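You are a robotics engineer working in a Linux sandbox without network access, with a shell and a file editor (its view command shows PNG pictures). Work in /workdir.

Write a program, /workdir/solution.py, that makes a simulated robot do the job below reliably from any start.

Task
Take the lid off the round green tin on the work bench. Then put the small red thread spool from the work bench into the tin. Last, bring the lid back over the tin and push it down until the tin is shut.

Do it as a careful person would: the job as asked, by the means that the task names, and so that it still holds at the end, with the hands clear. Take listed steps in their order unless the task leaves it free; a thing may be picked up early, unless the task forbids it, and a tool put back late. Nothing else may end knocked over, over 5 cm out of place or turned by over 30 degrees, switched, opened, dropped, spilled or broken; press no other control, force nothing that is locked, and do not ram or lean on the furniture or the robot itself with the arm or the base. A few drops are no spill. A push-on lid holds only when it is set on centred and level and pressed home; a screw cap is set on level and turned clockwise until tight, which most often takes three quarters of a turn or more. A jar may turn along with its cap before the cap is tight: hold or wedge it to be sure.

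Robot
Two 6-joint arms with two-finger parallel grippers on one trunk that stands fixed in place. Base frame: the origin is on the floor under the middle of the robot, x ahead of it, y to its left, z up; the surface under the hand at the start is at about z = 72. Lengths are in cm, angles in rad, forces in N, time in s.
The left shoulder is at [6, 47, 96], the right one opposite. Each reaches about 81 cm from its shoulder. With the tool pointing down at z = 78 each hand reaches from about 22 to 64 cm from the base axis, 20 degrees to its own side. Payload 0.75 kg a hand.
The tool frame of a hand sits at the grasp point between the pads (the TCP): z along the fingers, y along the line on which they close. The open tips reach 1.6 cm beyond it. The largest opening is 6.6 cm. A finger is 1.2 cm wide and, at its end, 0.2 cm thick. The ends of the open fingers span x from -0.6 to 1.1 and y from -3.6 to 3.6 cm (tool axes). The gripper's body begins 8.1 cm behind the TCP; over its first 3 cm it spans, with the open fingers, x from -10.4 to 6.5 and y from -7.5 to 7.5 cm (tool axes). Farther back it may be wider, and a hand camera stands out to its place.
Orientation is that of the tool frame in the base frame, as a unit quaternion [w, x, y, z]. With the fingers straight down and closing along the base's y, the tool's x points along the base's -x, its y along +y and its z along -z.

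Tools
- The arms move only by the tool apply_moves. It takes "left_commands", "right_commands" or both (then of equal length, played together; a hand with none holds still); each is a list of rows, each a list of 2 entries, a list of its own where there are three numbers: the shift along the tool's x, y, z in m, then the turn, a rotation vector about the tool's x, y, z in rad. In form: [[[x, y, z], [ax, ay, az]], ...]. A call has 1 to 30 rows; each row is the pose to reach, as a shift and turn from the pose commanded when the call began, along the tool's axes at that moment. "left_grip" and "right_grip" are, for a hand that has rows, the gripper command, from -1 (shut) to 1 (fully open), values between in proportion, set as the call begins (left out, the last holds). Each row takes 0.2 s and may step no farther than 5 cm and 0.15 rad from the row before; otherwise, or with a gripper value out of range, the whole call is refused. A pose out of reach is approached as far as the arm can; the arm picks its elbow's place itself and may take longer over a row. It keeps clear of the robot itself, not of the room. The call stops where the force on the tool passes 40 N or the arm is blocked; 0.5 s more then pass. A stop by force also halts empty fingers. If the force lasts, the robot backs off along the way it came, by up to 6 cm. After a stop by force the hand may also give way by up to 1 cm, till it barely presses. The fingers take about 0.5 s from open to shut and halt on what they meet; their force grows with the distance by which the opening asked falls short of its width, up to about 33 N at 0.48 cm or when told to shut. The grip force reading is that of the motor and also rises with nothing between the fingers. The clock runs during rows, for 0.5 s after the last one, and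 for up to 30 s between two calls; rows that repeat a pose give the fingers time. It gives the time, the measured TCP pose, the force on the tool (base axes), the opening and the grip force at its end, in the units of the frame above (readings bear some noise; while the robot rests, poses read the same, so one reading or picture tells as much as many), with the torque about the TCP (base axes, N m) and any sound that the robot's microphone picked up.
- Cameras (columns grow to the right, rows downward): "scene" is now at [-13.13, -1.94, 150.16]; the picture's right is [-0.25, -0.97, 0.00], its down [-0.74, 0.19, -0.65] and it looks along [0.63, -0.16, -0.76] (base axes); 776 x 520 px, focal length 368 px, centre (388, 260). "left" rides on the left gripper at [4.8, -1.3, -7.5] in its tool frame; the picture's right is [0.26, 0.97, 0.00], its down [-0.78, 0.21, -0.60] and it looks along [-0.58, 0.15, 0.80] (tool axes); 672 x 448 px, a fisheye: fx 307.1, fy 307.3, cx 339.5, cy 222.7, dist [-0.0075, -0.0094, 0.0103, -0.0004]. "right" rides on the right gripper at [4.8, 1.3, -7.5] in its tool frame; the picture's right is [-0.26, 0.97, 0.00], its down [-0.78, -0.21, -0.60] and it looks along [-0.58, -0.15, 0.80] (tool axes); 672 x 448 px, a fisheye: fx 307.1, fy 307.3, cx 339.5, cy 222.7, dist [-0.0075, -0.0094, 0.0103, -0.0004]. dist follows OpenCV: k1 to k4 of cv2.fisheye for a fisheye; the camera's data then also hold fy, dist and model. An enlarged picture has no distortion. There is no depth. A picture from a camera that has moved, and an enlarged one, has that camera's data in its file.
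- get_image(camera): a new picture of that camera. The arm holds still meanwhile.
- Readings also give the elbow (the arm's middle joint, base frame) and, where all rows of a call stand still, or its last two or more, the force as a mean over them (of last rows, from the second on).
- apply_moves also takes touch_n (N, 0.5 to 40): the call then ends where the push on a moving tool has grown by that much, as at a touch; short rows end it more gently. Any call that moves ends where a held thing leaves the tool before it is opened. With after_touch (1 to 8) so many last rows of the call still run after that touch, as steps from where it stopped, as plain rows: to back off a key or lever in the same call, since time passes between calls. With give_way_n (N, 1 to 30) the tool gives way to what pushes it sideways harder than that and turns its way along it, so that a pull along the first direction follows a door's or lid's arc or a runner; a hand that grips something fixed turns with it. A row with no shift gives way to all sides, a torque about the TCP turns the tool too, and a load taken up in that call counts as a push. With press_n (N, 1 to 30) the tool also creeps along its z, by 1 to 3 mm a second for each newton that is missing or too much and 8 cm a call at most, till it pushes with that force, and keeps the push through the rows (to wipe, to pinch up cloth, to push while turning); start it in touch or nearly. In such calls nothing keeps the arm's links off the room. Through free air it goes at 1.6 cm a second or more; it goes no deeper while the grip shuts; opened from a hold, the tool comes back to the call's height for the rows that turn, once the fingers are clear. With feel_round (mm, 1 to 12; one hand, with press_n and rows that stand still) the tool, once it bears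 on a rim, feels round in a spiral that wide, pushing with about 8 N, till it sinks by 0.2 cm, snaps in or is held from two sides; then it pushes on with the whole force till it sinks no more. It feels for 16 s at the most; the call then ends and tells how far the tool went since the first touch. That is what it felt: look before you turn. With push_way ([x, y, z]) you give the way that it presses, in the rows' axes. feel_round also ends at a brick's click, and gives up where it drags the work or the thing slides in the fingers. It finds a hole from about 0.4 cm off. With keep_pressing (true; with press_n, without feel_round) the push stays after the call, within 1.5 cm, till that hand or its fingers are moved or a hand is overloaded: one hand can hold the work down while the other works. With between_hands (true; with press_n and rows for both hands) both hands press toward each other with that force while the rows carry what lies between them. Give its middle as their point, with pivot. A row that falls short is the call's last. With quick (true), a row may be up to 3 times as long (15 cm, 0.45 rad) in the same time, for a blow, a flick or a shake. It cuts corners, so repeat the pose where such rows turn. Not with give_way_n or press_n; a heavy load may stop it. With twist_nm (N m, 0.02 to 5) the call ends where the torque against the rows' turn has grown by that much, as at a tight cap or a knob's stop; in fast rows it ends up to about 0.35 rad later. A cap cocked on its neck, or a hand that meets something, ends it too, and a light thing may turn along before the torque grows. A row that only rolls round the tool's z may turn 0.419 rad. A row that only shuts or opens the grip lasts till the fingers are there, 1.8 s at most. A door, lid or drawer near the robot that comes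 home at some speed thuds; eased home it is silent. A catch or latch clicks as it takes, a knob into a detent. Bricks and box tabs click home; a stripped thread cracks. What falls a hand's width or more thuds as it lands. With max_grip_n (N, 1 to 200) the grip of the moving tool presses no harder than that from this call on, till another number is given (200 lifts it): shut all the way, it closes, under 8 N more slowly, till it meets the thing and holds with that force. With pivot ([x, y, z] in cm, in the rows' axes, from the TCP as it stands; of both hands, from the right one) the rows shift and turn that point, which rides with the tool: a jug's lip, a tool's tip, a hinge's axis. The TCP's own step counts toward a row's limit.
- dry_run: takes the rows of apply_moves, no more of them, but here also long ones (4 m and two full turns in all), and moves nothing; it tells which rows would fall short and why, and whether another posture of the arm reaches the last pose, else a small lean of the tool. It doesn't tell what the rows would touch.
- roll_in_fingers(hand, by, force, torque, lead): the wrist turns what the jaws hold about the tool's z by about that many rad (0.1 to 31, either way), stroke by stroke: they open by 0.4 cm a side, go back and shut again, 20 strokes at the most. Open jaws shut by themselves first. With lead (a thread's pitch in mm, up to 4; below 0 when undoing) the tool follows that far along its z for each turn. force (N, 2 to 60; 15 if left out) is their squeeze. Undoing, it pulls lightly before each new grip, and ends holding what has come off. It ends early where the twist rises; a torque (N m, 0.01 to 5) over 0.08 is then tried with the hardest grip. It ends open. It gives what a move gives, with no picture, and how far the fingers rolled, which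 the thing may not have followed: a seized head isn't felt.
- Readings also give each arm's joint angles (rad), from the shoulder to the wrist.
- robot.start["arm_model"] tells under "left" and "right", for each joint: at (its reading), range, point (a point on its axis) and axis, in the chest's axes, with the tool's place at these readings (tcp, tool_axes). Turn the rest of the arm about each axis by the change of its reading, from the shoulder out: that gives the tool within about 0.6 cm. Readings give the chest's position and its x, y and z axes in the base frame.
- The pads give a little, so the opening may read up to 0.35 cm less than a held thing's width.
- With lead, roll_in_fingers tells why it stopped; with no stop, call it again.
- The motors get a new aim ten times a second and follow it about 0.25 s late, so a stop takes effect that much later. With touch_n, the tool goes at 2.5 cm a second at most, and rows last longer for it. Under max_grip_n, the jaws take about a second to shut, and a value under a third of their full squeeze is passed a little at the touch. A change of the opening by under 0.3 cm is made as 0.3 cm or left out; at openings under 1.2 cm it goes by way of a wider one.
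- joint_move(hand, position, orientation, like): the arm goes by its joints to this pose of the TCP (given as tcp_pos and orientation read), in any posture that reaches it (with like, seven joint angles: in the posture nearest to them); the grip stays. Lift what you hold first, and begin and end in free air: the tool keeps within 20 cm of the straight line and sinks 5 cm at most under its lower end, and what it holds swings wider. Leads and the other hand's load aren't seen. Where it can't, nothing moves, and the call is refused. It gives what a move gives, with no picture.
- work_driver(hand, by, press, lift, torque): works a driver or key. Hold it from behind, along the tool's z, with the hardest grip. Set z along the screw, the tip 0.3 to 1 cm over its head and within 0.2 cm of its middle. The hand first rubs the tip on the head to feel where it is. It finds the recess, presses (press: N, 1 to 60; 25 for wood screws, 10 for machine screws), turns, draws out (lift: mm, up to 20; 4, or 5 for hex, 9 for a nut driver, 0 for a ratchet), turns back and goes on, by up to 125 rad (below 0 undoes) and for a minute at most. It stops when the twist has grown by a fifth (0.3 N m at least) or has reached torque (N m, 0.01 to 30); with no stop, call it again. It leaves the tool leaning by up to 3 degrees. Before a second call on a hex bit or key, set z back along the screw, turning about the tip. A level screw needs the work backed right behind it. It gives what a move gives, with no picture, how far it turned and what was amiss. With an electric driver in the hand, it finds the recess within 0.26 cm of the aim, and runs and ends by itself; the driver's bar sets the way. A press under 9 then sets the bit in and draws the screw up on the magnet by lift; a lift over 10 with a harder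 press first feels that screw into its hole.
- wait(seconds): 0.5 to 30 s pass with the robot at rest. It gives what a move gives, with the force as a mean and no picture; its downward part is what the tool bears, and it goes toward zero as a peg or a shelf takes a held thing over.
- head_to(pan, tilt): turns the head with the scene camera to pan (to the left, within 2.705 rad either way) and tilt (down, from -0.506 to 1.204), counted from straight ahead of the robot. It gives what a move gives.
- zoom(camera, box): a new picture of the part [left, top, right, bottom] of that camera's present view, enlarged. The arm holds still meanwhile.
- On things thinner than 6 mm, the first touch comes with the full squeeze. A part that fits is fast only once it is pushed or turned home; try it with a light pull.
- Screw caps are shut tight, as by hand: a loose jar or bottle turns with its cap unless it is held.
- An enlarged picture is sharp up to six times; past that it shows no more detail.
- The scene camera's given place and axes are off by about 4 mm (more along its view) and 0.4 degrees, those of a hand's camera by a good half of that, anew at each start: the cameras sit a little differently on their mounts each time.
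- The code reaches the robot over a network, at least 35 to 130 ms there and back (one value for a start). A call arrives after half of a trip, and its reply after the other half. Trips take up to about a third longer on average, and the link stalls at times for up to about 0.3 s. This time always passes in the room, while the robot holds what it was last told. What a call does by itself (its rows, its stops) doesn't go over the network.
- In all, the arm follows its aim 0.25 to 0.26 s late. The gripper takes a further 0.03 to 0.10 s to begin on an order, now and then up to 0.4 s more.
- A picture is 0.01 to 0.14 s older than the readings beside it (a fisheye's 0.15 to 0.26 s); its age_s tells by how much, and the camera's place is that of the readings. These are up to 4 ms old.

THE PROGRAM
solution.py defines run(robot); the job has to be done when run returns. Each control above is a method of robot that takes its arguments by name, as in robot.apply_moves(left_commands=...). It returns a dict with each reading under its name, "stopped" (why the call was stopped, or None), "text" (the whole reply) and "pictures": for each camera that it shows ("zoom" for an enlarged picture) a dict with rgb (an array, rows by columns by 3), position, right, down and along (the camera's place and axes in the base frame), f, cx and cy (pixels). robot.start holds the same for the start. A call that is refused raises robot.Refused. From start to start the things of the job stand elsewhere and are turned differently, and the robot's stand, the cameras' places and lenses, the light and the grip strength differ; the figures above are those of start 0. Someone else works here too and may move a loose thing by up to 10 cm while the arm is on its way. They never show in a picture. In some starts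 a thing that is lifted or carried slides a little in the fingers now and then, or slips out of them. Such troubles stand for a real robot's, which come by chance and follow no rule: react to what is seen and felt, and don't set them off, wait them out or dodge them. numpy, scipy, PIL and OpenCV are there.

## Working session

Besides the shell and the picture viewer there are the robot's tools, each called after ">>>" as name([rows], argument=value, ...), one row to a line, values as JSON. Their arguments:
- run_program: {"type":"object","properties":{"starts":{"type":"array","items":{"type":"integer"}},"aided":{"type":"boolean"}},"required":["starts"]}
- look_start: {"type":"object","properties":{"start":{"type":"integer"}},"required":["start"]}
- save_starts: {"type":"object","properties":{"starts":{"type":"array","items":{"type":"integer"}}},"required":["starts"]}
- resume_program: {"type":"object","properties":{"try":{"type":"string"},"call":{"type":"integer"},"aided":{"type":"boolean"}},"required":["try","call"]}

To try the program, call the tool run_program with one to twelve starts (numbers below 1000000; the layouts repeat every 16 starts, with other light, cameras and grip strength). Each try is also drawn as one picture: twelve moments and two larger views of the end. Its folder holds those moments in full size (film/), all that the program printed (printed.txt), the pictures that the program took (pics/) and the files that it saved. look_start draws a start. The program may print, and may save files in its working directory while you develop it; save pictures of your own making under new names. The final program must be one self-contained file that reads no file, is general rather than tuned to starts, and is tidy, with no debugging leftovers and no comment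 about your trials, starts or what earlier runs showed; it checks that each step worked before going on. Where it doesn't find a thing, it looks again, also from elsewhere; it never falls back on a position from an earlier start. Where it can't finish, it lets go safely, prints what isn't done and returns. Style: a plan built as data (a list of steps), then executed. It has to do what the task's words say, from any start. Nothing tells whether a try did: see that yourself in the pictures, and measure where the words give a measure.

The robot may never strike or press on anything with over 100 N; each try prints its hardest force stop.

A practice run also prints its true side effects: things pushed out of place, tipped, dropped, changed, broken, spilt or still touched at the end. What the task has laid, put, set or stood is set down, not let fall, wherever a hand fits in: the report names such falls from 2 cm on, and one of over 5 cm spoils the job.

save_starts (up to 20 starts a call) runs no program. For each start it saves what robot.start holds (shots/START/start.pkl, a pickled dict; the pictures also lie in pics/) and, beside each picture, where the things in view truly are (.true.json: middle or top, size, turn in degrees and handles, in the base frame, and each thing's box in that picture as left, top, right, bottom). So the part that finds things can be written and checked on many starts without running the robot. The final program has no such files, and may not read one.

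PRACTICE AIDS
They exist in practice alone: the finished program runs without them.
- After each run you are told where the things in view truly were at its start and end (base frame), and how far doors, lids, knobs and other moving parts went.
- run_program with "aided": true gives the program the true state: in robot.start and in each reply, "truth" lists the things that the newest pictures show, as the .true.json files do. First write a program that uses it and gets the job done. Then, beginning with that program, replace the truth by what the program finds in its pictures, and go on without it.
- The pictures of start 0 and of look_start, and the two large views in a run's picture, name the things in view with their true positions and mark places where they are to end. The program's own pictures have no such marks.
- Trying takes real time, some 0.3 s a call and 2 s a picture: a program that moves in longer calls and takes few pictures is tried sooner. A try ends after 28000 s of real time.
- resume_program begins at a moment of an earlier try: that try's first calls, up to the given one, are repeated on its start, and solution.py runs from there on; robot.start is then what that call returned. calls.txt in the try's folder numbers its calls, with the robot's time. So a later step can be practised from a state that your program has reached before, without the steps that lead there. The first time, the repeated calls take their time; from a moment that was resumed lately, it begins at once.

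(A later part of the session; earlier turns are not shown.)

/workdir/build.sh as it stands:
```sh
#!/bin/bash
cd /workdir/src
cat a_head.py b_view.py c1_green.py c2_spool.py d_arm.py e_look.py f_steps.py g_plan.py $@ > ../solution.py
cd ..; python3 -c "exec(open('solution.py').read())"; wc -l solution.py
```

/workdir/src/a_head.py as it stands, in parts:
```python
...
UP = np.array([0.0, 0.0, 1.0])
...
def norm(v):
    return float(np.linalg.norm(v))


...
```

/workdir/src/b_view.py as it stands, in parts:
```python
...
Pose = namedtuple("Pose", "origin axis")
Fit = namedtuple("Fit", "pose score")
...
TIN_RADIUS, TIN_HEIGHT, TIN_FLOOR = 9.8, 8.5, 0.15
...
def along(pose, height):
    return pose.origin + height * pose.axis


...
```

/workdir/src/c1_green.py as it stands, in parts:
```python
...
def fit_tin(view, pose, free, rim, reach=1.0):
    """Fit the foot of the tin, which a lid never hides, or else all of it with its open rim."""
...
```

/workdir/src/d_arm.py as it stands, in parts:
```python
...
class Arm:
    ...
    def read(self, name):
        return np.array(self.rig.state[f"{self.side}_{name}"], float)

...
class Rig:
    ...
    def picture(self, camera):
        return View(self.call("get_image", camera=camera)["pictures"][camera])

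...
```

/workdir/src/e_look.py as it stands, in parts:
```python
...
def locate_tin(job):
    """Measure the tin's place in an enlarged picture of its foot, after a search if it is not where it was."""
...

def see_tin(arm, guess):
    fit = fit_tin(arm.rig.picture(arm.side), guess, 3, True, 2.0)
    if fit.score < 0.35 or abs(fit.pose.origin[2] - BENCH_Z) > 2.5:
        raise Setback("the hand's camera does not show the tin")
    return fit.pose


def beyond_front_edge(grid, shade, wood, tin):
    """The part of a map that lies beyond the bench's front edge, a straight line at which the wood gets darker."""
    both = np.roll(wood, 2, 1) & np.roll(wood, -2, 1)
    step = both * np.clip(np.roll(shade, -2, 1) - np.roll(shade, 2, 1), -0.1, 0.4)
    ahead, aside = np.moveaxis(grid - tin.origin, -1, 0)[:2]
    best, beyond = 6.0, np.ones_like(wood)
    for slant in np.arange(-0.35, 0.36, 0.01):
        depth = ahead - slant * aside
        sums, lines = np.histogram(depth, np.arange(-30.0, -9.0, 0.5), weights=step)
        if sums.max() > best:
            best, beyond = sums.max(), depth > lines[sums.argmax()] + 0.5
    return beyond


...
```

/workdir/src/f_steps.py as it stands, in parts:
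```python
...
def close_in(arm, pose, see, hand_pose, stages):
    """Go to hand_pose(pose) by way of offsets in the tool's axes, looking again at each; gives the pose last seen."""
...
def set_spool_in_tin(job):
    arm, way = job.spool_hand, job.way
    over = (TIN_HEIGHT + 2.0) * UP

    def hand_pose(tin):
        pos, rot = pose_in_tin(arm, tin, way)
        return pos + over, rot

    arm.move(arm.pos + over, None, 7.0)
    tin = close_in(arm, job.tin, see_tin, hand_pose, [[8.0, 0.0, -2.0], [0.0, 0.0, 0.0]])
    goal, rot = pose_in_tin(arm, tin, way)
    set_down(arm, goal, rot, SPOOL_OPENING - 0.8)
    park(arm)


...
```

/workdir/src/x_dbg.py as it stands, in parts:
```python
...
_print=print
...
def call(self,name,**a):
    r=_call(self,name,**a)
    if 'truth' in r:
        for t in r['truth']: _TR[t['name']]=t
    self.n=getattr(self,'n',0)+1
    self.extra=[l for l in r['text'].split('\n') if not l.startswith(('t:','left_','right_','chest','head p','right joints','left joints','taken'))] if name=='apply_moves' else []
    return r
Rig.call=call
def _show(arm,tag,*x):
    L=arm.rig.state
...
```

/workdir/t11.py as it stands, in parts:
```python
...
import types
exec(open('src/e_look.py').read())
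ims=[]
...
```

View /tmp/m.png

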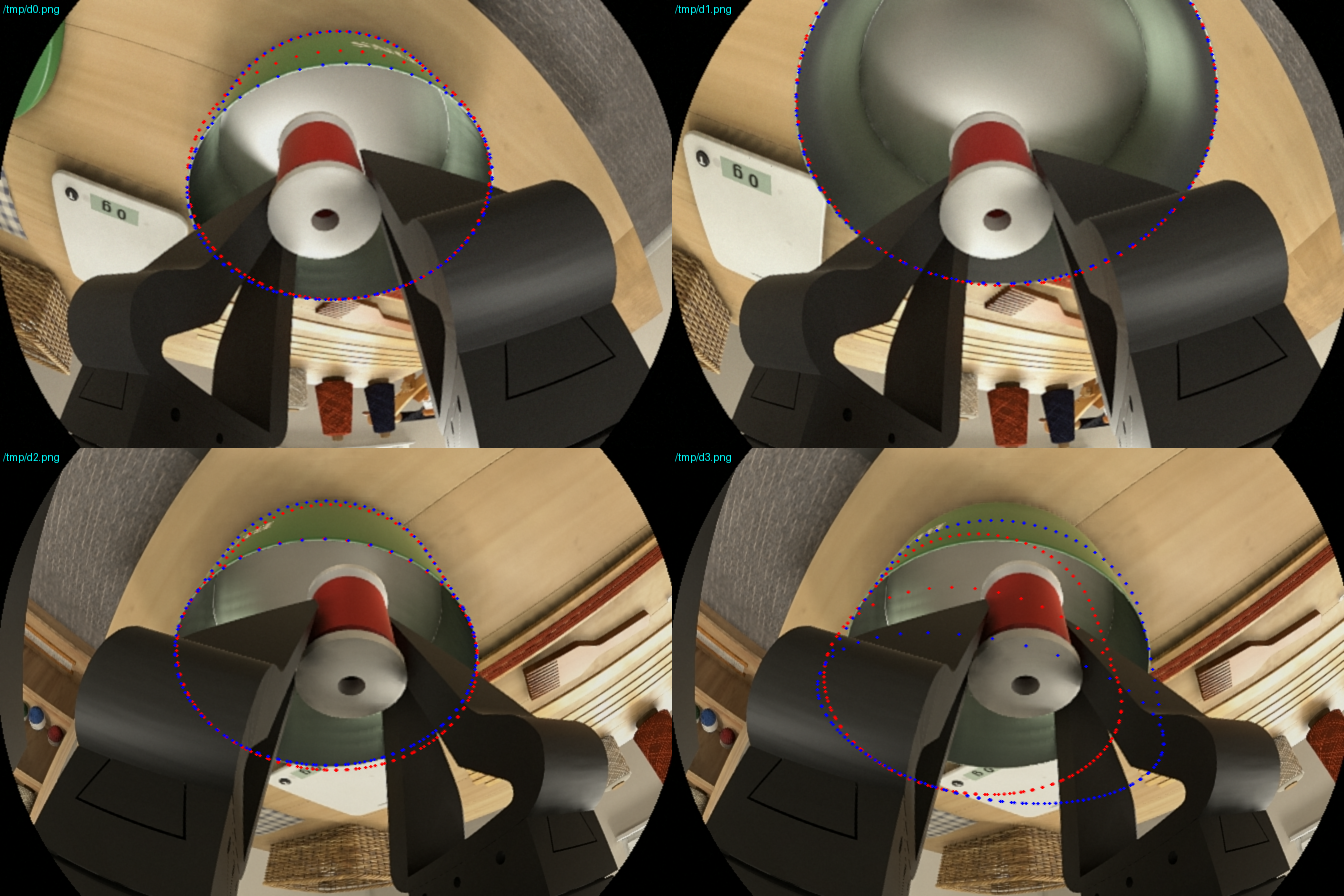

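```bash
cd /workdir && sed -n '/== bring_lid_over_tin/,$p' runs/012_start17/dbg.txt | cut -c1-200 | sed 's/ S\[.*//' | head -90
```

```text
== bring_lid_over_tin
    95 move r t 140.3 p [ 46.81 -10.18  86.14] e [ 0.07 -0.11 -0.24] F [-11 -10   0] ld [ 3 14 -1  7  0 -7] o 1.98  L[ 46.4  -10.8   82.52]/1 T[ 46.3 -10.6  72. ]/0
  * find_lid hand 0.77 [ 46.77 -10.6   82.5 ] tilt [-0.76 -0.16] 0.7s
  * fit_tin scene 0.95 [ 46.33 -10.79  72.  ] tilt [0. 0.] 0.1s
== push_lid_home
    98 nudge r t 142.3 p [ 46.74 -10.06  84.65] e [-0.01 -0.02 -0.34] F [-19 -16   0] ld [ 0 14  2  6 -6 -1] o 1.98  L[ 46.3  -10.7   80.92]/2 T[ 46.3 -10.6  72. ]/0
    99 nudge r t 143.6 p [ 46.85 -10.06  84.64] e [ 0.12 -0.02 -0.35] F [16 14 -7] ld [  0 -22   1   1  10   0] o 1.98  L[ 46.4  -10.7   80.92]/1 T[ 46.3 -10.6  72. ]/0
    100 nudge r t 144.8 p [ 46.66 -10.2   84.67] e [-0.11 -0.18 -0.32] F [ 6  5 -8] ld [  0 -21  -1   6   5   0] o 1.98  L[ 46.2  -10.8   81.02]/2 T[ 46.3 -10.6  72. ]/0
    101 nudge r t 146.0 p [46.93 -9.92 85.1 ] e [0.22 0.16 0.1 ] F [22 20 -3] ld [  0 -18   0   5   0   0] o 1.98  L[ 46.4  -10.5   81.42]/1 T[ 46.3 -10.6  72. ]/0
    102 nudge r t 147.3 p [46.82 -9.97 84.93] e [0.07 0.05 0.54] F [3 2 3] ld [ 0 30 -2  7  5  0] o 1.98  L[ 46.3  -10.6   81.22]/1 T[ 46.3 -10.6  72. ]/0
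  * find_lid hand 0.79 [ 46.74 -10.43  81.29] tilt [-0.3  -0.29] 1.1s
    104 nudge r t 149.2 p [ 46.69 -10.14  84.97] e [-0.16 -0.2  -0.21] F [ 6  6 -9] ld [  0 -20   0   1   2   0] o 1.98  L[ 46.2  -10.8   81.32]/2 T[ 46.3 -10.6  72. ]/0
    105 nudge r t 150.7 p [ 46.67 -10.55  84.97] e [ 0.05 -0.18  0.01] F [ 6  6 -3] ld [ 0  0  0 -2  6 -1] o 1.98  L[ 46.2  -11.2   81.32]/3 T[ 46.3 -10.6  72. ]/0
    106 nudge r t 151.9 p [ 46.62 -10.33  85.02] e [-0.01  0.08  0.05] F [-7 -7 -5] ld [ 0  0  1  4 -8  0] o 1.98  L[ 46.1  -11.    81.42]/2 T[ 46.3 -10.6  72. ]/0
    107 nudge r t 153.1 p [ 46.79 -10.3   84.56] e [0.16 0.07 0.24] F [-19 -17  -1] ld [ 0 22  2 -4 -5  0] o 1.98  L[ 46.3  -10.9   80.92]/2 T[ 46.3 -10.6  72. ]/0
    108 nudge r t 154.4 p [ 46.73 -10.19  84.3 ] e [0.07 0.18 0.45] F [-18 -18   0] ld [ 0 26  3  2 -1 -2] o 1.98  L[ 46.2  -10.8   80.62]/1 T[ 46.3 -10.6  72. ]/0
    109 nudge r t 155.6 p [ 46.8  -10.17  84.31] e [0.15 0.2  0.72] F [-6 -4  3] ld [ 0 31  4 -7 -1  0] o 1.98  L[ 46.3  -10.8   80.62]/1 T[ 46.3 -10.6  72. ]/0
  * find_lid hand 0.76 [ 46.72 -10.66  80.66] tilt [-0.8  -0.41] 0.6s
    111 nudge r t 157.6 p [ 46.7  -10.29  84.5 ] e [-0.13 -0.15 -0.05] F [ -2  -2 -10] ld [  0 -21   4   1   0   0] o 1.98  L[ 46.2  -10.9   80.92]/1 T[ 46.3 -10.6  72. ]/0
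    112 nudge r t 158.8 p [ 46.99 -10.57  84.53] e [0.11 0.03 0.04] F [ 3  2 -4] ld [ 0  0  0 -4  8 -1] o 1.98  L[ 46.5  -11.2   80.92]/2 T[ 46.3 -10.6  72. ]/0
    113 nudge r t 160.1 p [ 47.18 -10.27  84.49] e [0.32 0.36 0.66] F [0 0 4] ld [ 0 30  0  1  7  0] o 1.98  L[ 46.8  -10.9   80.82]/2 T[ 46.3 -10.6  72. ]/0
  * find_lid hand 0.76 [ 47.17 -10.75  80.86] tilt [-1.97 -0.27] 0.6s
    115 nudge r t 162.1 p [ 47.05 -10.3   84.56] e [-0.15 -0.03 -0.18] F [  0   1 -11] ld [  0 -20   0  -1   6   0] o 1.98  L[ 46.6  -10.9   80.92]/1 T[ 46.3 -10.6  72. ]/0
    116 nudge r t 163.3 p [ 47.74 -10.3   84.58] e [0.25 0.25 0.02] F [ 9  7 -2] ld [ 0  0  0 -5  0 -2] o 1.98  L[ 47.4  -10.9   80.92]/3 T[ 46.3 -10.6  72. ]/0
    117 nudge r t 164.6 p [ 47.51 -10.52  84.58] e [-0.02 -0.01  0.  ] F [10  7 -4] ld [ 0  0  0  0  7 -1] o 1.98  L[ 47.1  -11.2   80.92]/3 T[ 46.3 -10.6  72. ]/0
    118 nudge r t 165.8 p [ 47.76 -10.24  84.52] e [0.24 0.28 0.65] F [-10 -10   3] ld [ 0 28  5 -1 -6  2] o 1.98  L[ 47.4  -10.9   80.92]/3 T[ 46.3 -10.6  72. ]/0
  * find_lid hand 0.77 [ 47.84 -10.74  80.9 ] tilt [-3.25 -0.19] 0.6s
    120 nudge r t 167.8 p [ 47.69 -10.33  84.75] e [-0.08 -0.1  -0.02] F [11 10 -7] ld [  0 -19   1   0   4   0] o 1.98  L[ 47.3  -10.9   81.12]/3 T[ 46.3 -10.6  72. ]/0
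    121 nudge r t 169.1 p [ 48.23 -10.24  84.73] e [ 0.11  0.19 -0.02] F [17 16 -2] ld [ 0  0 -2 -7 -1  0] o 1.98  L[ 47.9  -10.9   81.02]/4 T[ 46.3 -10.6  72. ]/0
    122 nudge r t 170.3 p [ 48.   -10.56  84.67] e [-0.16 -0.19 -0.05] F [-2  0 -5] ld [ 0  0 -1 -3  3  0] o 1.98  L[ 47.7  -11.2   81.02]/4 T[ 46.3 -10.6  72. ]/0
    123 nudge r t 171.5 p [ 48.24 -10.32  84.71] e [0.13 0.09 0.04] F [ 3  2 -4] ld [ 0  0  0  0 -5  0] o 1.98  L[ 47.9  -11.    81.02]/4 T[ 46.3 -10.6  72. ]/0
    124 nudge r t 172.8 p [ 48.01 -10.52  84.54] e [-0.14 -0.14 -0.17] F [ 8  6 -4] ld [ 0  0 -2  0  7  0] o 1.98  L[ 47.7  -11.2   80.92]/4 T[ 46.3 -10.6  72. ]/0
    125 nudge r t 174.0 p [ 48.23 -10.27  84.53] e [0.09 0.12 0.71] F [-15 -14   2] ld [  0  30   4  -2 -12   0] o 1.98  L[ 47.9  -10.9   80.82]/4 T[ 46.3 -10.6  72. ]/0
  * find_lid hand 0.7 [ 48.39 -10.77  80.87] tilt [-4.6  -0.24] 0.6s
    127 nudge r t 175.9 p [ 48.14 -10.3   84.98] e [-0.1  -0.03  0.2 ] F [12 11 -6] ld [  0 -17   0  -1   4   0] o 1.98  L[ 47.8  -10.9   81.32]/4 T[ 46.3 -10.6  72. ]/0
    128 nudge r t 177.1 p [ 48.81 -10.36  85.1 ] e [0.23 0.04 0.13] F [-9 -9 -5] ld [ 0  0  0 -2 -4  0] o 1.98  L[ 48.5  -11.    81.42]/6 T[ 46.3 -10.6  72. ]/0
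    129 nudge r t 178.4 p [ 48.5  -10.35  85.04] e [-0.14  0.05  0.31] F [-16 -14   0] ld [ 0 22  0  1  4  0] o 1.98  L[ 48.2  -11.    81.32]/5 T[ 46.3 -10.6  72. ]/0
    130 nudge r t 179.6 p [ 48.82 -10.29  84.94] e [0.23 0.11 0.22] F [-6 -5  2] ld [ 0 20  1 -3 -3  0] o 1.98  L[ 48.6  -10.9   81.22]/6 T[ 46.3 -10.6  72. ]/0
    131 nudge r t 180.8 p [ 48.5  -10.33  84.86] e [-0.15  0.06 -0.08] F [14 13  0] ld [ 0  0 -1  2  7  0] o 1.98  L[ 48.2  -11.    81.12]/5 T[ 46.3 -10.6  72. ]/0
!! Trying to shut the tin: the lid keeps riding on the rim.
    132 move r t 182.1 p [ 48.37 -10.43  85.72] e [-0.13 -0.1  -0.28] F [  2   1 -10] ld [  0 -22  -5   0   3  -3] o 1.98  L[ 48.1  -11.1   82.02]/5 T[ 46.3 -10.6  72. ]/0
    133 move r t 185.2 p [ 46.35 -34.66  86.31] e [0.11 0.33 0.31] F [16  5 -4] ld [ -2 -14   2  -7   2   6] o 1.98  L[ 45.8  -34.8   82.62]/4 T[ 46.3 -10.6  72. ]/0
    134 move r t 187.4 p [ 46.3  -34.87  76.95] e [0.06 0.12 0.02] F [2 0 4] ld [ 5 20  5 -7 -3  7] o 1.98  L[ 45.7  -35.    73.22]/3 T[ 46.3 -10.6  72. ]/0
    135 nudge r t 188.6 p [ 46.43 -34.89  76.59] e [0.19 0.1  0.19] F [0 0 5] ld [ 0 23  0 -6  0  1] o 1.98  L[ 45.9  -35.    72.92]/3 T[ 46.3 -10.6  72. ]/0
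    136 nudge r t 189.9 p [ 46.43 -34.9   76.26] e [0.19 0.09 0.22] F [0 0 4] ld [ 0 23  0 -8 -2  2] o 1.98  L[ 45.9  -35.    72.52]/3 T[ 46.3 -10.6  72. ]/0
    137 nudge r t 191.2 p [ 46.36 -34.93  75.88] e [0.12 0.06 0.17] F [-7 -2  5] ld [ 0 24  0 -8 -4  4] o 1.98  L[ 45.7  -35.1   72.12]/1 T[ 46.3 -10.6  72. ]/0
    138 nudge r t 192.4 p [ 46.37 -35.01  75.74] e [ 0.13 -0.02  0.41] F [-14  -4   8] ld [ -1  28   0   1 -11 -11] o 1.98  L[ 45.8  -35.2   72.02]/0 T[ 46.3 -10.6  72. ]/0
    139 relax r t 193.7 p [ 46.37 -34.99  75.75] F [-2  0 -4] ld [ 0  0  1 -1 -2  3] o 1.98  L[ 45.8  -35.2   72.02]/0 T[ 46.3 -10.6  72. ]/0
    140 grip r t 195.3 p [ 46.33 -35.02  75.75] F [ 0  0 -5] ld [ 0  0  1 -1 -2  3] o 4.59  L[ 45.8  -35.2   72.02]/0 T[ 46.3 -10.6  72. ]/0
    141 move r t 197.8 p [ 46.23 -35.14  89.08] e [-0.1  -0.12  0.08] F [ 0 -1 -9] ld [  0 -17  -8  -5   7   7] o 4.59  L[ 45.8  -35.2   72.02]/0 T[ 46.3 -10.6  72. ]/0
    142 move r t 200.6 p [ 29.75 -38.09 105.34] e [-0.26 -0.09  0.35] F [ 4  0 -8] ld [ 2 -7 -8 -1 10  1] o 4.59  L[ 45.8  -35.2   72.02]/0 T[ 46.3 -10.6  72. ]/0
== tin_is_shut
  * find_lid scene 0.55 [ 45.74 -35.06  72.  ] tilt [0. 0.] 0.4s
  * fit_tin scene 0.92 [ 46.33 -10.79  72.  ] tilt [0. 0.] 0.0s
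== -> False
== locate_lid
  * find_lid scene 0.54 [ 45.74 -35.06  72.  ] tilt [0. 0.] 0.4s
== grip_lid
    146 grip r t 203.2 p [ 29.74 -38.09 105.34] F [ 3  0 -7] ld [ 2 -7 -8 -1 10  1] o 4.59  L[ 45.8  -35.2   72.02]/0 T[ 46.3 -10.6  72. ]/0
    147 move r t 206.2 p [ 44.54 -35.33  83.64] e [ 0.1   0.12 -0.17] F [-12  -4   2] ld [-3 15 -3  1 -7  7] o 4.59  L[ 45.8  -35.2   72.02]/0 T[ 46.3 -10.6  72. ]/0
  * find_lid hand 0.96 [ 46.27 -35.13  71.89] tilt [-0.49 -0.67] 0.6s
    149 move r t 208.6 p [ 46.58 -34.96  78.43] e [ 0.05  0.16 -0.13] F [-13  -3   4] ld [ -6  15  -1   7 -10  -6] o 4.59  L[ 45.8  -35.2   72.02]/0 T[ 46.3 -10.6  72. ]/0
  * find_lid hand 0.96 [ 46.25 -35.29  71.95] tilt [-0.78 -0.62] 0.6s
    151 move r t 210.5 p [ 46.81 -35.22  76.21] e [ 0.22 -0.    0.09] F [3 2 6] ld [-4 17  8 -1 -8  0] o 4.59  L[ 45.8  -35.2   72.02]/0 T[ 46.3 -10.6  72. ]/0
  * find_lid hand 0.95 [ 46.16 -35.34  71.99] tilt [-0.95 -0.58] 0.5s
    153 nudge r t 212.4 p [ 46.35 -35.3   75.81] e [-0.17 -0.04 -0.05] F [-4 -2  3] ld [ 0 21 -3  6  8 -3] o 4.59  L[ 45.8  -35.2   72.02]/0 T[ 46.3 -10.6  72. ]/0
    154 grip r t 214.0 p [ 46.25 -35.2   75.77] F [-1 -2  6] ld [ 0 21 -3  6  8 -3] o 1.98  L[ 45.7  -35.3   72.02]/0 T[ 46.3 -10.6  72. ]/0
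  * find_lid hand 0.99 [ 46.12 -35.52  72.04] tilt [-0.94 -0.57] 0.8s
== lift_lid
    156 move r t 216.6 p [ 46.29 -35.23  78.25] e [ 0.08 -0.   -0.02] F [ 13   2 -10] ld [  0 -19   0   2  10   3] o 1.98  L[ 45.8  -35.4   74.52]/0 T[ 46.3 -10.6  72. ]/0
    157 move r t 218.8 p [ 45.98 -35.42  86.89] e [-0.17 -0.1  -0.06] F [  0   0 -11] ld [ -1 -20  -7  -2   5   3] o 1.98  L[ 45.5  -35.6   83.12]/1 T[ 46.3 -10.6  72. ]/0
  * find_lid hand 0.72 [ 45.87 -35.74  83.17] tilt [-1.   -0.17] 0.7s
== bring_lid_over_tin
    159 move r t 222.8 p [ 46.29 -10.46  86.08] e [-0.32 -0.26 -0.39] F [-18 -16  -2] ld [ 1 23 -8  7 10 -6] o 1.98  L[ 45.9  -11.    82.32]/1 T[ 46.3 -10.6  72. ]/0
  * find_lid hand 0.79 [ 46.32 -10.8   82.37] tilt [-0.95 -0.41] 0.6s
  * fit_tin scene 0.96 [ 46.33 -10.79  72.  ] tilt [0. 0.] 0.0s
== push_lid_home
    162 nudge r t 224.9 p [46.84 -9.98 85.23] e [0.27 0.19 0.17] F [-9 -8  1] ld [ 0 16  8  2 -8  0] o 1.98  L[ 46.5  -10.4   81.52]/1 T[ 46.3 -10.6  72. ]/0
    163 nudge r t 226.2 p [ 46.66 -10.09  85.58] e [0.05 0.04 0.35] F [-3 -3  0] ld [ 0  0  6  6 -1  0] o 1.98  L[ 46.3  -10.6   81.92]/1 T[ 46.3 -10.6  72. ]/0
    164 nudge r t 227.4 p [ 46.78 -10.05  84.86] e [ 0.16  0.07 -0.2 ] F [-12 -10   1] ld [ 0 16  3  1 -4  0] o 1.98  L[ 46.4  -10.6   81.12]/1 T[ 46.3 -10.6  72. ]/0
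    165 nudge r t 228.7 p [ 46.51 -10.16  84.86] e [-0.16 -0.06  0.  ] F [-4 -6 -1] ld [0 0 0 4 3 0] o 1.98  L[ 46.1  -10.7   81.12]/1 T[ 46.3 -10.6  72. ]/0
    166 nudge r t 229.9 p [ 46.74 -10.03  83.95] e [ 0.07  0.03 -0.2 ] F [-17 -15   1] ld [ 0 14  3 -4 -5  0] o 1.98  L[ 46.4  -10.5   80.22]/1 T[ 46.3 -10.6  72. ]/0
    167 nudge r t 231.1 p [ 46.79 -10.    83.16] e [ 0.1   0.03 -0.08] F [-16 -14   3] ld [ 0 15  5  3 -7  0] o 1.98  L[ 46.4  -10.6   79.42]/2 T[ 46.3 -10.6  72. ]/0
    168 nudge r t 232.4 p [46.95 -9.88 82.93] e [0.29 0.17 0.48] F [-21 -19   5] ld [ 0 25  4  7 -4 -2] o 1.98  L[ 46.6  -10.4   79.22]/1 T[ 46.5 -10.5  72. ]/0
    169 nudge r t 233.6 p [46.9  -9.94 82.81] e [0.22 0.1  0.59] F [-9 -9  6] ld [ 0 30  2  8  9  2] o 1.98  heard: snap L[ 46.5  -10.4   79.12]/0 T[ 46.5 -10.4  72. ]/0
== release_lid
    170 grip r t 236.1 p [46.89 -9.95 82.81] F [-4 -2 -1] ld [ 0 30  2  8  9  2] o 4.56  L[ 46.5  -10.4   79.12]/0 T[ 46.5 -10.4  72. ]/0
    171 move r t 237.5 p [46.96 -9.86 88.83] e [ 0.07  0.09 -0.17] F [ 0 -1 -8] ld [  0 -23  -2   0   6   0] o 4.56  L[ 46.5  -10.4   79.12]/0 T[ 46.5 -10.4  72. ]/0
    172 move r t 241.6 p [ 29.63 -38.03 105.36] e [-0.38 -0.03  0.37] F [12  6  4] ld [ 0 -4 -1 -3 10 -1] o 4.56  L[ 46.5  -10.4   79.12]/0 T[ 46.5 -10.4  72. ]/0
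== tin_is_shut
```

```bash
cd /workdir && sed -n '/== locate_lid/,$p' runs/012_start21/dbg.txt | cut -c1-220 | head -70
```

```text
== locate_lid
  * find_lid scene 0.85 [ 41.26 -27.98  72.  ] tilt [0. 0.] 0.4s
== grip_lid
    60 grip r t 82.1 p [ 29.81 -38.11 105.36] F [ 2  2 -8] ld [ -1 -11  -8   2  10   2] o 4.64  L[ 40.5  -28.2   72.02]/0 T[40.5 -4.2 72. ]/0 S[40.  -3.5 74.5]/0
    61 move r t 85.1 p [ 39.65 -28.92  83.3 ] e [ 0.11 -0.01 -0.39] F [-10  -7   3] ld [ 3 13 -3 -1 -7 -4] o 4.64  L[ 40.5  -28.2   72.02]/0 T[40.5 -4.2 72. ]/0 S[40.  -3.5 74.5]/0
  * find_lid hand 0.9 [ 41.1  -28.15  71.59] tilt [-0.28  1.7 ] 0.6s
    63 move r t 87.5 p [ 41.19 -27.78  78.15] e [ 0.05  0.13 -0.11] F [-8 -5  4] ld [ 3 15 -2 -6 -8  7] o 4.64  L[ 40.5  -28.2   72.02]/0 T[40.5 -4.2 72. ]/0 S[40.  -3.5 74.5]/0
  * find_lid hand 0.86 [ 41.09 -28.05  71.73] tilt [-0.48  1.35] 0.7s
    65 move r t 89.4 p [ 41.4  -27.89  75.81] e [ 0.05 -0.1  -0.11] F [4 2 5] ld [-2 18  7  4 -8 -6] o 4.64  L[ 40.5  -28.2   72.02]/0 T[40.5 -4.2 72. ]/0 S[40.  -3.5 74.5]/0
  * find_lid hand 0.86 [ 41.03 -27.94  71.67] tilt [-0.68  1.11] 0.6s
    67 nudge r t 91.2 p [ 41.22 -27.71  75.77] e [-0.11 -0.01 -0.04] F [-4 -2 -2] ld [ 0  0 -1  3 -7 -1] o 4.64  L[ 40.5  -28.2   72.02]/0 T[40.5 -4.2 72. ]/0 S[40.  -3.5 74.5]/0
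    68 grip r t 92.7 p [ 41.31 -27.63  75.76] F [-1  0  0] ld [ 0  0 -1  3 -7 -1] o 2.0  L[ 40.5  -28.    72.02]/0 T[40.5 -4.2 72. ]/0 S[40.  -3.5 74.5]/0
  * find_lid hand 0.92 [ 41.   -27.83  71.75] tilt [-0.49  1.11] 0.7s
== lift_lid
    70 move r t 95.3 p [ 41.12 -27.75  78.24] e [-0.17 -0.17 -0.02] F [  0  -1 -10] ld [  1 -20  -6   5   2   0] o 2.0  L[ 40.3  -28.1   74.52]/0 T[40.5 -4.2 72. ]/0 S[40.  -3.5 74.5]/0
    71 move r t 97.5 p [ 40.97 -27.48  84.02] e [-0.07  0.1  -3.24] F [3 1 1] ld [0 0 0 0 0 0] o 0.0 stopped in row 5 (right hand): the held thing left the tool; the commanded pose is now the measured one stopped in row 
!! Trying to shut the tin: the lid slipped out of the fingers.
    72 grip r t 99.1 p [ 40.97 -27.48  84.02] F [1 0 0] ld [0 0 0 0 0 0] o 4.6  L[ 40.1  -28.    72.02]/0 T[40.5 -4.2 72. ]/0 S[40.  -3.5 74.5]/0
    73 move r t 100.5 p [ 40.72 -27.58  88.78] e [-0.25 -0.1  -0.22] F [ -2   1 -10] ld [ -1 -20  -8   3   6  -5] o 4.6  L[ 40.1  -28.    72.02]/0 T[40.5 -4.2 72. ]/0 S[40.  -3.5 74.5]/0
    74 move r t 103.3 p [ 29.81 -37.91 105.1 ] e [-0.19  0.08  0.1 ] F [  0   2 -10] ld [ -3 -14  -8   2   9  -3] o 4.6  L[ 40.1  -28.    72.02]/0 T[40.5 -4.2 72. ]/0 S[40.  -3.5 74.5]/0
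== tin_is_shut
  * find_lid scene 0.85 [ 40.88 -27.85  72.  ] tilt [0. 0.] 0.6s
  * fit_tin scene 0.97 [41.22 -3.95 72.  ] tilt [0. 0.] 0.0s
== -> False
== locate_lid
  * find_lid scene 0.87 [ 40.88 -27.85  72.  ] tilt [0. 0.] 0.7s
== grip_lid
    78 grip r t 105.7 p [ 29.8  -37.98 105.17] F [ 2  1 -7] ld [ -3 -14  -8   2   9  -3] o 4.6  L[ 40.1  -28.    72.02]/0 T[40.5 -4.2 72. ]/0 S[40.  -3.5 74.5]/0
    79 move r t 108.7 p [ 39.27 -28.88  83.34] e [ 0.1  -0.08 -0.35] F [-11  -7   3] ld [ 4 12 -3 -2 -8 -5] o 4.6  L[ 40.1  -28.    72.02]/0 T[40.5 -4.2 72. ]/0 S[40.  -3.5 74.5]/0
  * find_lid hand 0.89 [ 40.71 -28.05  71.61] tilt [-0.24  1.66] 0.8s
    81 move r t 110.9 p [ 40.73 -27.82  78.03] e [-0.02 -0.   -0.26] F [-10  -6   5] ld [ 5 15 -5 -4 -5  4] o 4.6  L[ 40.1  -28.    72.02]/0 T[40.5 -4.2 72. ]/0 S[40.  -3.5 74.5]/0
  * find_lid hand 0.86 [ 40.72 -27.91  71.68] tilt [-0.42  1.39] 0.8s
    83 move r t 112.8 p [ 41.02 -27.57  75.81] e [ 0.03  0.08 -0.06] F [-9 -4  5] ld [-1 18 -4  3 -8 -4] o 4.6  L[ 40.1  -28.    72.02]/0 T[40.5 -4.2 72. ]/0 S[40.  -3.5 74.5]/0
  * find_lid hand 0.85 [ 40.64 -27.84  71.72] tilt [-0.44  1.27] 0.9s
    85 grip r t 115.1 p [ 41.03 -27.57  75.78] F [-10  -6   6] ld [-1 18 -4  3 -8 -4] o 2.0  L[ 40.1  -28.    72.02]/0 T[40.5 -4.2 72. ]/0 S[40.  -3.5 74.5]/0
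  * find_lid hand 0.91 [ 40.63 -27.85  71.74] tilt [-0.45  1.25] 2.1s
== lift_lid
    87 move r t 117.5 p [ 40.95 -27.69  78.2 ] e [-0.06 -0.17 -0.08] F [ -2  -2 -11] ld [  1 -21  -6   7   4  -6] o 1.96  L[ 40.   -28.1   74.42]/0 T[40.5 -4.2 72. ]/0 S[40.  -3.5 74.5]/0
    88 move r t 119.7 p [ 40.77 -27.47  87.25] e [-0.11  0.02 -0.04] F [ -1  -1 -11] ld [  4 -19  -7   3   6  -2] o 1.96  L[ 39.8  -27.8   83.52]/1 T[40.5 -4.2 72. ]/0 S[40.  -3.5 74.5]/0
  * find_lid hand 0.74 [ 40.36 -27.74  83.25] tilt [-0.19  1.42] 0.7s
== bring_lid_over_tin
    90 move r t 123.7 p [41.29 -3.73 85.83] e [ 0.11 -0.28 -0.58] F [-15 -21  -2] ld [ 3 15 -7  4  6 -7] o 1.96  L[40.5  -4.4  82.12]/1 T[40.5 -4.2 72. ]/0 S[40.  -3.5 74.5]/0
  * find_lid hand 0.87 [41.04 -4.19 81.82] tilt [-1.7   2.55] 0.6s
  * fit_tin scene 0.93 [41.23 -3.95 72.  ] tilt [0. 0.] 0.0s
== push_lid_home
    93 nudge r t 125.7 p [41.35 -3.35 84.87] e [ 0.09  0.12 -0.15] F [-4 -4  3] ld [ 0 15  4  5 -6  1] o 1.96  L[40.6  -4.   81.12]/0 T[40.5 -4.2 72. ]/0 S[40.  -3.5 74.5]/0
    94 nudge r t 126.9 p [41.36 -3.55 83.99] e [ 0.04 -0.09 -0.15] F [-11 -13   1] ld [ 0 16  2  1 -7 -3] o 1.96  L[40.6  -4.2  80.32]/1 T[40.5 -4.2 72. ]/0 S[40.  -3.5 74.5]/0
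    95 nudge r t 128.1 p [41.34 -3.55 83.  ] e [-0.01 -0.11 -0.26] F [-14 -17   2] ld [ 0 15  0  7 -9  0] o 1.96  L[40.5  -4.2  79.32]/1 T[40.5 -4.2 72. ]/0 S[40.  -3.5 74.5]/0
    96 nudge r t 129.3 p [41.46 -3.42 82.79] e [0.13 0.05 0.51] F [-10 -12   7] ld [ 0 28  0  5 -8  0] o 1.96  heard: snap L[40.6  -4.1  79.12]/0 T[40.6 -4.1 72. ]/0 S[40.  -3.5 74.5]/0
== release_lid
    97 grip r t 130.9 p [41.64 -3.47 82.51] F [-15 -20   3] ld [ 0 28  0  5 -8  0] o 4.6  L[40.6  -4.1  79.12]/0 T[40.6 -4.1 72. ]/0 S[40.2 -9.7 74.5]/0
    98 move r t 132.5 p [41.53 -3.47 89.04] e [-0.11  0.    0.04] F [-2 -1 -9] ld [ -1 -23   2   4  -4  -3] o 4.6  L[40.6  -4.1  79.12]/0 T[40.6 -4.1 72. ]/0 S[40.2 -9.7 74.5]/0
    99 move r t 136.9 p [ 29.52 -38.1  105.52] e [-0.48 -0.11  0.52] F [11  5  4] ld [ 3 -2  0 -4  9  2] o 4.6  L[40.6  -4.1  79.12]/0 T[40.6 -4.1 72. ]/0 S[40.2 -9.7 74.5]/0
== tin_is_shut
  * find_lid scene 0.62 [41.29 -3.87 79.1 ] tilt [0. 0.] 0.5s
  * fit_tin scene 0.98 [41.28 -3.91 72.  ] tilt [0. 0.] 0.1s
== -> True
!! Done: the spool is in the tin and the tin is shut.
```

```bash
cd /workdir && grep -B7 -A14 '^!! Trying' runs/012_start24/dbg.txt | cut -c1-330 | sed 's/ ld \[[^]]*\]//; s/stopped in row [0-9]* (right hand): the held thing left the tool; the commanded pose is now the measured one/LEFT/g'; echo; grep -B12 -A8 '^!! Trying' runs/012_start27/dbg.txt | cut -c1-230
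```

```text
  * fit_tin scene 0.99 [ 41.8  -11.53  72.  ] tilt [0. 0.] 0.0s
== lift_lid
    18 move r t 21.9 p [ 42.54 -12.28  85.19] e [-0.22 -0.26 -0.76] F [  0   0 -10] o 2.02  heard: pop L[ 41.7  -11.9   80.92]/1 T[ 41.7 -11.9  72. ]/0 S[34.6 12.2 74.1]/0
    19 move r t 23.1 p [ 42.67 -12.25  87.55] e [ 0.04 -0.12 -0.35] F [  1   1 -11] o 2.02  L[ 41.8  -11.9   83.22]/1 T[ 41.7 -11.9  72. ]/0 S[34.6 12.2 74.1]/0
  * find_lid hand 0.86 [ 42.21 -13.04  83.58] tilt [2.72 4.38] 0.5s
== lay_lid_aside
    22 move r t 26.5 p [ 40.89 -25.97  88.04] e [1.32 8.46 0.47] F [-4 -3 -2] o 0.0 LEFT LEFT L[ 40.3  -24.2   77.3
!! Trying to take the lid off the tin: the lid slipped out of the fingers.
    23 grip r t 28.3 p [ 40.89 -25.97  88.04] F [-4 -3  0] o 4.58  L[ 40.3  -24.2   77.32]/34 T[ 41.7 -11.9  72. ]/0 S[34.6 12.2 74.1]/0
    24 move r t 31.1 p [ 29.83 -38.1  105.05] e [-0.18 -0.08  0.05] F [ 1  2 -9] o 4.58  L[ 40.3  -24.2   77.32]/34 T[ 41.7 -11.9  72. ]/0 S[34.6 12.2 74.1]/0
== tin_is_open
  * find_lid scene 0.0 None 0.1s
  * find_lid scene 0.95 [ 41.18 -23.41  76.77] tilt [ -7.75 -30.26] 0.5s
  * fit_tin scene 0.88 [ 41.63 -11.68  72.  ] tilt [0. 0.] 0.0s
== -> False
== grip_lid
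    27 grip r t 33.4 p [ 29.83 -38.1  105.06] F [ 2  2 -8] o 4.58  L[ 40.3  -24.2   77.32]/34 T[ 41.7 -11.9  72. ]/0 S[34.6 12.2 74.1]/0
    28 move r t 36.6 p [ 38.82 -30.12  86.11] e [ 0.08  0.01 -0.17] F [2 1 6] o 4.58  L[ 40.3  -24.2   77.32]/34 T[ 41.7 -11.9  72. ]/0 S[34.6 12.2 74.1]/0
  * find_lid hand 0.91 [ 39.92 -22.47  77.66] tilt [ -4.46 -31.23] 1.4s
    30 move r t 39.0 p [ 39.75 -25.87  83.27] e [-0.    0.01 -0.11] F [-9 -5  3] o 4.58  L[ 40.3  -24.2   77.32]/34 T[ 41.7 -11.9  72. ]/0 S[34.6 12.2 74.1]/0
  * find_lid hand 0.85 [ 40.2  -22.58  77.82] tilt [ -4.1 -31.8] 0.7s
    32 move r t 41.0 p [ 40.19 -24.67  81.37] e [-0.07 -0.   -0.06] F [-9 -5  5] o 4.58  L[ 40.3  -24.2   77.32]/34 T[ 41.7 -11.9  72. ]/0 S[34.6 12.2 74.1]/0
--
  * find_lid hand 0.99 [ 38.97 -47.82  72.42] tilt [3.53 0.57] 0.8s
== lift_lid
    112 move r t 167.2 p [ 39.66 -47.66  78.79] e [-0.18 -0.06 -0.05] F [ -2  -1 -11] o 2.02  L[ 39.1  -47.7   74.52]/0 T[ 41.7 -11.9  72. ]/0 S[ 41.6 -12.8  74.5]/0
    113 move r t 169.4 p [ 40.06 -47.39  87.6 ] e [-0.15  0.18 -0.04] F [  0  -1 -11] o 2.02  L[ 39.5  -47.4   83.32]/1 T[ 41.7 -11.9  72. ]/0 S[ 41.6 -12.8  74.5]/0
  * find_lid hand 0.98 [ 39.32 -47.59  83.69] tilt [3.85 0.29] 0.7s
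== bring_lid_over_tin
    115 move r t 173.5 p [ 41.72 -25.7   86.84] e [ -0.85 -13.57  -0.11] F [-4 -3 -1] o 0.0 LEFT LEFT L[ 40.3  -2
!! Trying to shut the tin: the lid slipped out of the fingers.
    116 grip r t 175.1 p [ 41.72 -25.7   86.84] F [-3 -3 -2] o 4.56  L[ 40.3  -29.8   76.22]/26 T[ 41.7 -11.9  72. ]/0 S[ 41.6 -12.8  74.5]/0
    117 move r t 176.3 p [ 41.53 -25.84  88.63] e [-0.19 -0.14 -0.37] F [ 1  1 -9] o 4.56  L[ 40.3  -29.8   76.22]/26 T[ 41.7 -11.9  72. ]/0 S[ 41.6 -12.8  74.5]/0
    118 move r t 179.1 p [ 29.8  -38.12 105.22] e [-0.21 -0.1   0.22] F [ 2  2 -9] o 4.56  L[ 40.3  -29.8   76.22]/26 T[ 41.7 -11.9  72. ]/0 S[ 41.6 -12.8  74.5]/0
== tin_is_shut
  * find_lid scene 0.0 None 0.2s
  * find_lid scene 0.96 [ 41.   -29.22  75.68] tilt [ -1.54 -24.63] 0.5s
  * fit_tin scene 0.99 [ 41.63 -11.68  72.  ] tilt [0. 0.] 0.1s
== -> False
== locate_lid
  * find_lid scene 0.0 None 0.1s
  * find_lid scene 0.96 [ 41.   -29.22  75.69] tilt [ -1.54 -24.63] 0.6s
== grip_lid
    122 grip r t 182.3 p [ 29.79 -38.14 105.24] F [ 2  2 -8] o 4.56  L[ 40.3  -29.8   76.22]/26 T[ 41.7 -11.9  72. ]/0 S[ 41.6 -12.8  74.5]/0
    123 move r t 184.9 p [ 39.77 -34.64  86.12] e [ 0.02  0.1  -0.03] F [-10  -1   3] o 4.56  L[ 40.3  -29.8   76.22]/26 T[ 41.7 -11.9  72. ]/0 S[ 41.6 -12.8  74.5]/0
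--
    127 move r t 189.3 p [ 40.6  -30.44  80.55] e [ 0.03 -0.03  0.08] F [-11  -4   6] o 4.56  L[ 40.3  -29.8   76.22]/26 T[ 41.7 -11.9  72. ]/0 S[ 41.6 -12.8  74.5]/0
  * find_lid hand 0.76 [ 40.15 -28.77  76.71] tilt [  2.04 -25.65] 0.6s
    129 nudge r t 191.2 p [ 40.63 -30.19  80.08] e [-0.06  0.12 -0.15] F [-8 -2  6] o 4.56  L[ 40.3  -29.8   76.22]/26 T[ 41.7 -11.9  72. ]/0 S[ 41.6 -12.8  74.5]/0
    130 grip r t 192.8 p [ 40.67 -30.19  80.07] F [-11  -2   5] o 2.0  L[ 40.4  -29.9   76.22]/26 T[ 41.7 -11.9  72. ]/0 S[ 41.6 -12.8  74.5]/0
  * find_lid hand 0.82 [ 40.3  -28.86  76.79] tilt [  1.98 -25.76] 0.6s
== lift_lid
    132 move r t 195.8 p [ 40.5  -30.12  82.65] e [-0.17  0.07  0.08] F [-2  0  1] o 0.0 LEFT LEFT L[ 39.9  -28.9  
!! Trying to shut the tin: the lid slipped out of the fingers.
    133 grip r t 197.6 p [ 40.5  -30.12  82.64] F [-2  0  0] o 4.6  L[ 39.9  -28.9   76.32]/27 T[ 41.7 -11.9  72. ]/0 S[ 41.6 -12.8  74.5]/0
    134 move r t 199.0 p [ 40.32 -30.25  88.74] e [-0.18 -0.13 -0.26] F [  0   2 -10] o 4.6  L[ 39.9  -28.9   76.32]/27 T[ 41.7 -11.9  72. ]/0 S[ 41.6 -12.8  74.5]/0
    135 move r t 201.7 p [ 29.82 -38.   105.01] e [-0.19  0.02  0.01] F [ 3 -1 -9] o 4.6  L[ 39.9  -28.9   76.32]/27 T[ 41.7 -11.9  72. ]/0 S[ 41.6 -12.8  74.5]/0
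== tin_is_shut
  * find_lid scene 0.0 None 0.1s
  * find_lid scene 0.97 [ 40.53 -28.29  75.87] tilt [ -2.87 -25.21] 0.4s
  * fit_tin scene 0.99 [ 41.63 -11.68  72.  ] tilt [0. 0.] 0.0s
== -> False
== locate_lid
  * find_lid scene 0.0 None 0.2s
  * find_lid scene 0.98 [ 40.54 -28.3   75.86] tilt [ -2.89 -25.2 ] 0.7s
== grip_lid
    139 grip r t 204.8 p [ 29.81 -37.99 105.03] F [ 3 -1 -7] o 4.6  L[ 39.9  -28.9   76.32]/27 T[ 41.7 -11.9  72. ]/0 S[ 41.6 -12.8  74.5]/0
    140 move r t 207.5 p [ 39.27 -33.69  86.1 ] e [ 0.25  0.26 -0.12] F [-7  0  5] o 4.6  L[ 39.9  -28.9   76.32]/27 T[ 41.7 -11.9  72. ]/0 S[ 41.6 -12.8  74.5]/0

== -> True
== pick_up_spool
  * fit_tin scene 0.74 [37.58 -2.54 72.  ] tilt [0. 0.] 0.0s
  * find_spool scene 0.66 [30.72 11.85 74.15] tilt [-0.25 -0.04] 0.8s
  way left ((0.0, np.float64(-0.568805079161189)), WayIn(lean=np.float64(0.1), height=3.1, short=np.float64(0.75)))
  way right ((0.0, np.float64(-2.5947125269345177)), WayIn(lean=np.float64(0.3500000000000001), height=4.3, short=np.float64(0.0)))
    39 grip l t 47.2 p [ 29.93  38.3  105.04] F [ 9 -2  1] ld [  2 -16   4  -6  -6  -1] o 5.21  L[ 37.8  -28.2   72.02]/0 T[36.9 -2.1 72. ]/0 S[30.  12.1 74.1]/0
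    40 move l t 50.8 p [28.01 15.71 85.44] e [-0.    0.02 -0.21] F [-7 11  2] ld [ 3 16 -4 -4 -7 -7] o 5.21  L[ 37.8  -28.2   72.02]/0 T[36.9 -2.1 72. ]/0 S[30.  12.1 74.1]/0
  * fit_spool hand 0.72 [29.52 11.07 73.8 ] tilt [-0.28  2.87] 0.1s
    42 move l t 52.9 p [29.05 11.42 79.19] e [-0.14 -0.15 -0.28] F [-7 11  6] ld [  1  13  -2   6 -10  -7] o 5.21  L[ 37.8  -28.2   72.02]/0 T[36.9 -2.1 72. ]/0 S[39.4 15.3 74.1]/0
  * fit_spool hand 0.0 [32.35  8.7  70.09] tilt [-10.2   10.73] 0.1s
  * find_spool hand 0.13 [37.37 13.28 72.42] tilt [-0.02 -1.52] 0.3s
!! Trying to put the spool into the tin: the hand's camera does not show the spool.
    44 move l t 55.2 p [29.   11.44 88.75] e [-0.05  0.02 -0.25] F [  1  -1 -10] ld [  1 -24  -3  -2   3   2] o 5.21  L[ 37.8  -28.2   72.02]/0 T[36.9 -2.1 72. ]/0 S[39.4 15.3 74.1]/0
    45 move l t 58.8 p [ 29.87  38.31 104.94] e [-0.14  0.32 -0.04] F [ 3 -2 -8] ld [  6 -12  -8  -7  10   7] o 5.21  L[ 37.8  -28.2   72.02]/0 T[36.9 -2.1 72. ]/0 S[39.4 15.3 74.1]/0
== spool_is_in_tin
  * fit_tin scene 0.75 [37.58 -2.54 72.  ] tilt [0. 0.] 0.1s
  * find_spool scene 0.71 [40.25 15.04 74.15] tilt [-0.22 -0.06] 0.2s
== -> False
== pick_up_spool
  * fit_tin scene 0.72 [37.58 -2.54 72.  ] tilt [0. 0.] 0.1s
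```

```bash
cd /workdir && python3 - <<'E'
def sub(f,a,b):
    s=open(f).read(); assert s.count(a)==1,(f,a,s.count(a)); open(f,'w').write(s.replace(a,b))
s=open('src/e_look.py').read()
i=s.index('def see_tin('); j=s.index('def beyond_front_edge')
s=s[:i]+'''def see_tin(job, arm):
    """The open tin in terms of an arm's readings, going by its rim; the head tells where to look for it."""
    locate_tin(job)
    view, best = arm.rig.picture(arm.side), Fit(None, 0.0)
    for shift in ([0, 0, 0], [1.5, 0, 0], [-1.5, 0, 0], [0, 1.5, 0], [0, -1.5, 0]):
        fit = fit_tin(view, Pose(job.tin.origin + shift, UP), 3, True, 2.0)
        fit = fit_tin(view, fit.pose, 5, True)
        if fit.score > best.score and norm(fit.pose.origin - job.tin.origin) < 3.5:
            best = fit
    return Pose(along(best.pose, TIN_HEIGHT) - TIN_HEIGHT * UP, UP) if best.score > 0.4 else job.tin


'''+s[j:]
open('src/e_look.py','w').write(s)
sub('src/f_steps.py',"close_in(arm, job.tin, see_tin, hand_pose,","close_in(arm, job.tin, lambda arm, _: see_tin(job, arm), hand_pose,")
s=open('src/x_dbg.py').read()
s=s.replace("    self.n=getattr(self,'n',0)+1\n","""    self.n=getattr(self,'n',0)+1
    if name=='apply_moves':
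        import json
        with open('calls.jsonl','a') as f: _print(json.dumps(dict(n=self.n,a=a,r={k:v for k,v in r.items() if k.startswith(('left','right','stopped'))}),default=lambda x:np.asarray(x).tolist()),file=f)
""")
open('src/x_dbg.py','w').write(s)
E
./build.sh x_dbg.py
```

```text
1303 solution.py
```

>>> run_program(starts=[25,30,31], aided=true)

```text
start 25: the program ran to its end; ended at 149 s after 108 calls; force stops 0; side effects: none; picture: runs/013_start25/film.png
truly, at the start (base frame, cm): biscuit tin middle [40.9, -0.8, 76.2], turned -87.0 degrees; thread spool middle [29.8, 16.4, 74.1], turned 155.0 degrees; lid middle [40.9, -0.8, 80.8], turned -87.0 degrees; long wound shuttle middle [54.3, 22.8, 72.7], turned -86.0 degrees
truly, at the end (base frame, cm): biscuit tin middle [40.5, -1.4, 76.2], turned -87.0 degrees; thread spool middle [39.7, -0.4, 74.5], turned 154.0 degrees; kitchen scale tare button middle [56.4, -23.6, 73.9], slid to -0.0 (shut 0.0, open 0.2); long wound shuttle middle [54.3, 22.8, 72.7], turned -86.0 degrees
truly, parts that move: kitchen scale tare button slides from 0 (shut) to 2 (open) mm: -0 at the start, -0 to -0 on the way, -0 at the end; top left pedestal drawer slides from 0 (shut) to 425 (open) mm: 0 at the start, 0 to 0 on the way, 0 at the end; top right pedestal drawer slides from 0 (shut) to 425 (open) mm: 0 at the start, 0 to 0 on the way, 0 at the end; second right pedestal drawer slides from 0 (shut) to 425 (open) mm: 0 at the start, 0 to 0 on the way, 0 at the end
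Trying to shut the tin: the lid slipped out of the fingers.
Trying to shut the tin: the lid slipped out of the fingers.
Done: the spool is in the tin and the tin is shut.

start 30: the program ran to its end; ended at 157 s after 117 calls; force stops 0; side effects: none; picture: runs/013_start30/film.png
truly, at the start (base frame, cm): biscuit tin middle [46.5, -7.9, 76.2], turned -84.0 degrees; thread spool middle [46.0, 16.6, 74.1], turned 153.0 degrees; lid middle [46.5, -7.9, 80.8], turned -84.0 degrees
truly, at the end (base frame, cm): biscuit tin middle [46.5, -8.1, 76.2], turned -84.0 degrees; thread spool middle [46.3, -7.6, 74.5], turned 118.0 degrees; lid middle [46.5, -8.1, 80.8], turned -84.0 degrees
truly, parts that move: kitchen scale tare button slides from 0 (shut) to 2 (open) mm: -0 at the start, -0 to -0 on the way, -0 at the end; top left pedestal drawer slides from 0 (shut) to 425 (open) mm: 0 at the start, 0 to 0 on the way, 0 at the end; top right pedestal drawer slides from 0 (shut) to 425 (open) mm: 0 at the start, 0 to 0 on the way, 0 at the end; second right pedestal drawer slides from 0 (shut) to 425 (open) mm: 0 at the start, 0 to 0 on the way, 0 at the end; second left pedestal drawer slides from 0 (shut) to 425 (open) mm: 0 at the start, 0 to 0 on the way, 0 at the end
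Done: the spool is in the tin and the tin is shut.

start 31: the program ran to its end; ended at 126 s after 90 calls; force stops 0; side effects: none; picture: runs/013_start31/film.png
truly, at the start (base frame, cm): biscuit tin middle [38.6, -4.3, 76.2], turned -89.0 degrees; thread spool middle [29.2, 20.4, 74.1], turned 28.0 degrees; lid middle [38.6, -4.3, 80.8], turned -89.0 degrees; kitchen scale tare button middle [53.6, -27.4, 73.9], slid to -0.0 (shut 0.0, open 0.2); long wound shuttle middle [52.5, 19.1, 72.7], turned -87.0 degrees; kitchen scale middle [62.0, -21.7, 72.9], turned -89.0 degrees; weaving comb middle [60.7, 16.6, 72.5], turned -96.0 degrees
truly, at the end (base frame, cm): biscuit tin middle [38.6, -4.3, 76.2], turned -89.0 degrees; thread spool middle [38.3, -3.3, 74.5], turned 17.0 degrees; kitchen scale tare button middle [53.6, -27.4, 73.9], slid to -0.0 (shut 0.0, open 0.2); lid middle [38.6, -4.3, 80.8], turned -88.0 degrees; threading hook middle [59.5, 39.2, 72.4], turned -77.0 degrees; long wound shuttle middle [52.5, 19.1, 72.7], turned -87.0 degrees
truly, parts that move: kitchen scale tare button slides from 0 (shut) to 2 (open) mm: -0 at the start, -0 to -0 on the way, -0 at the end
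Done: the spool is in the tin and the tin is shut.
```

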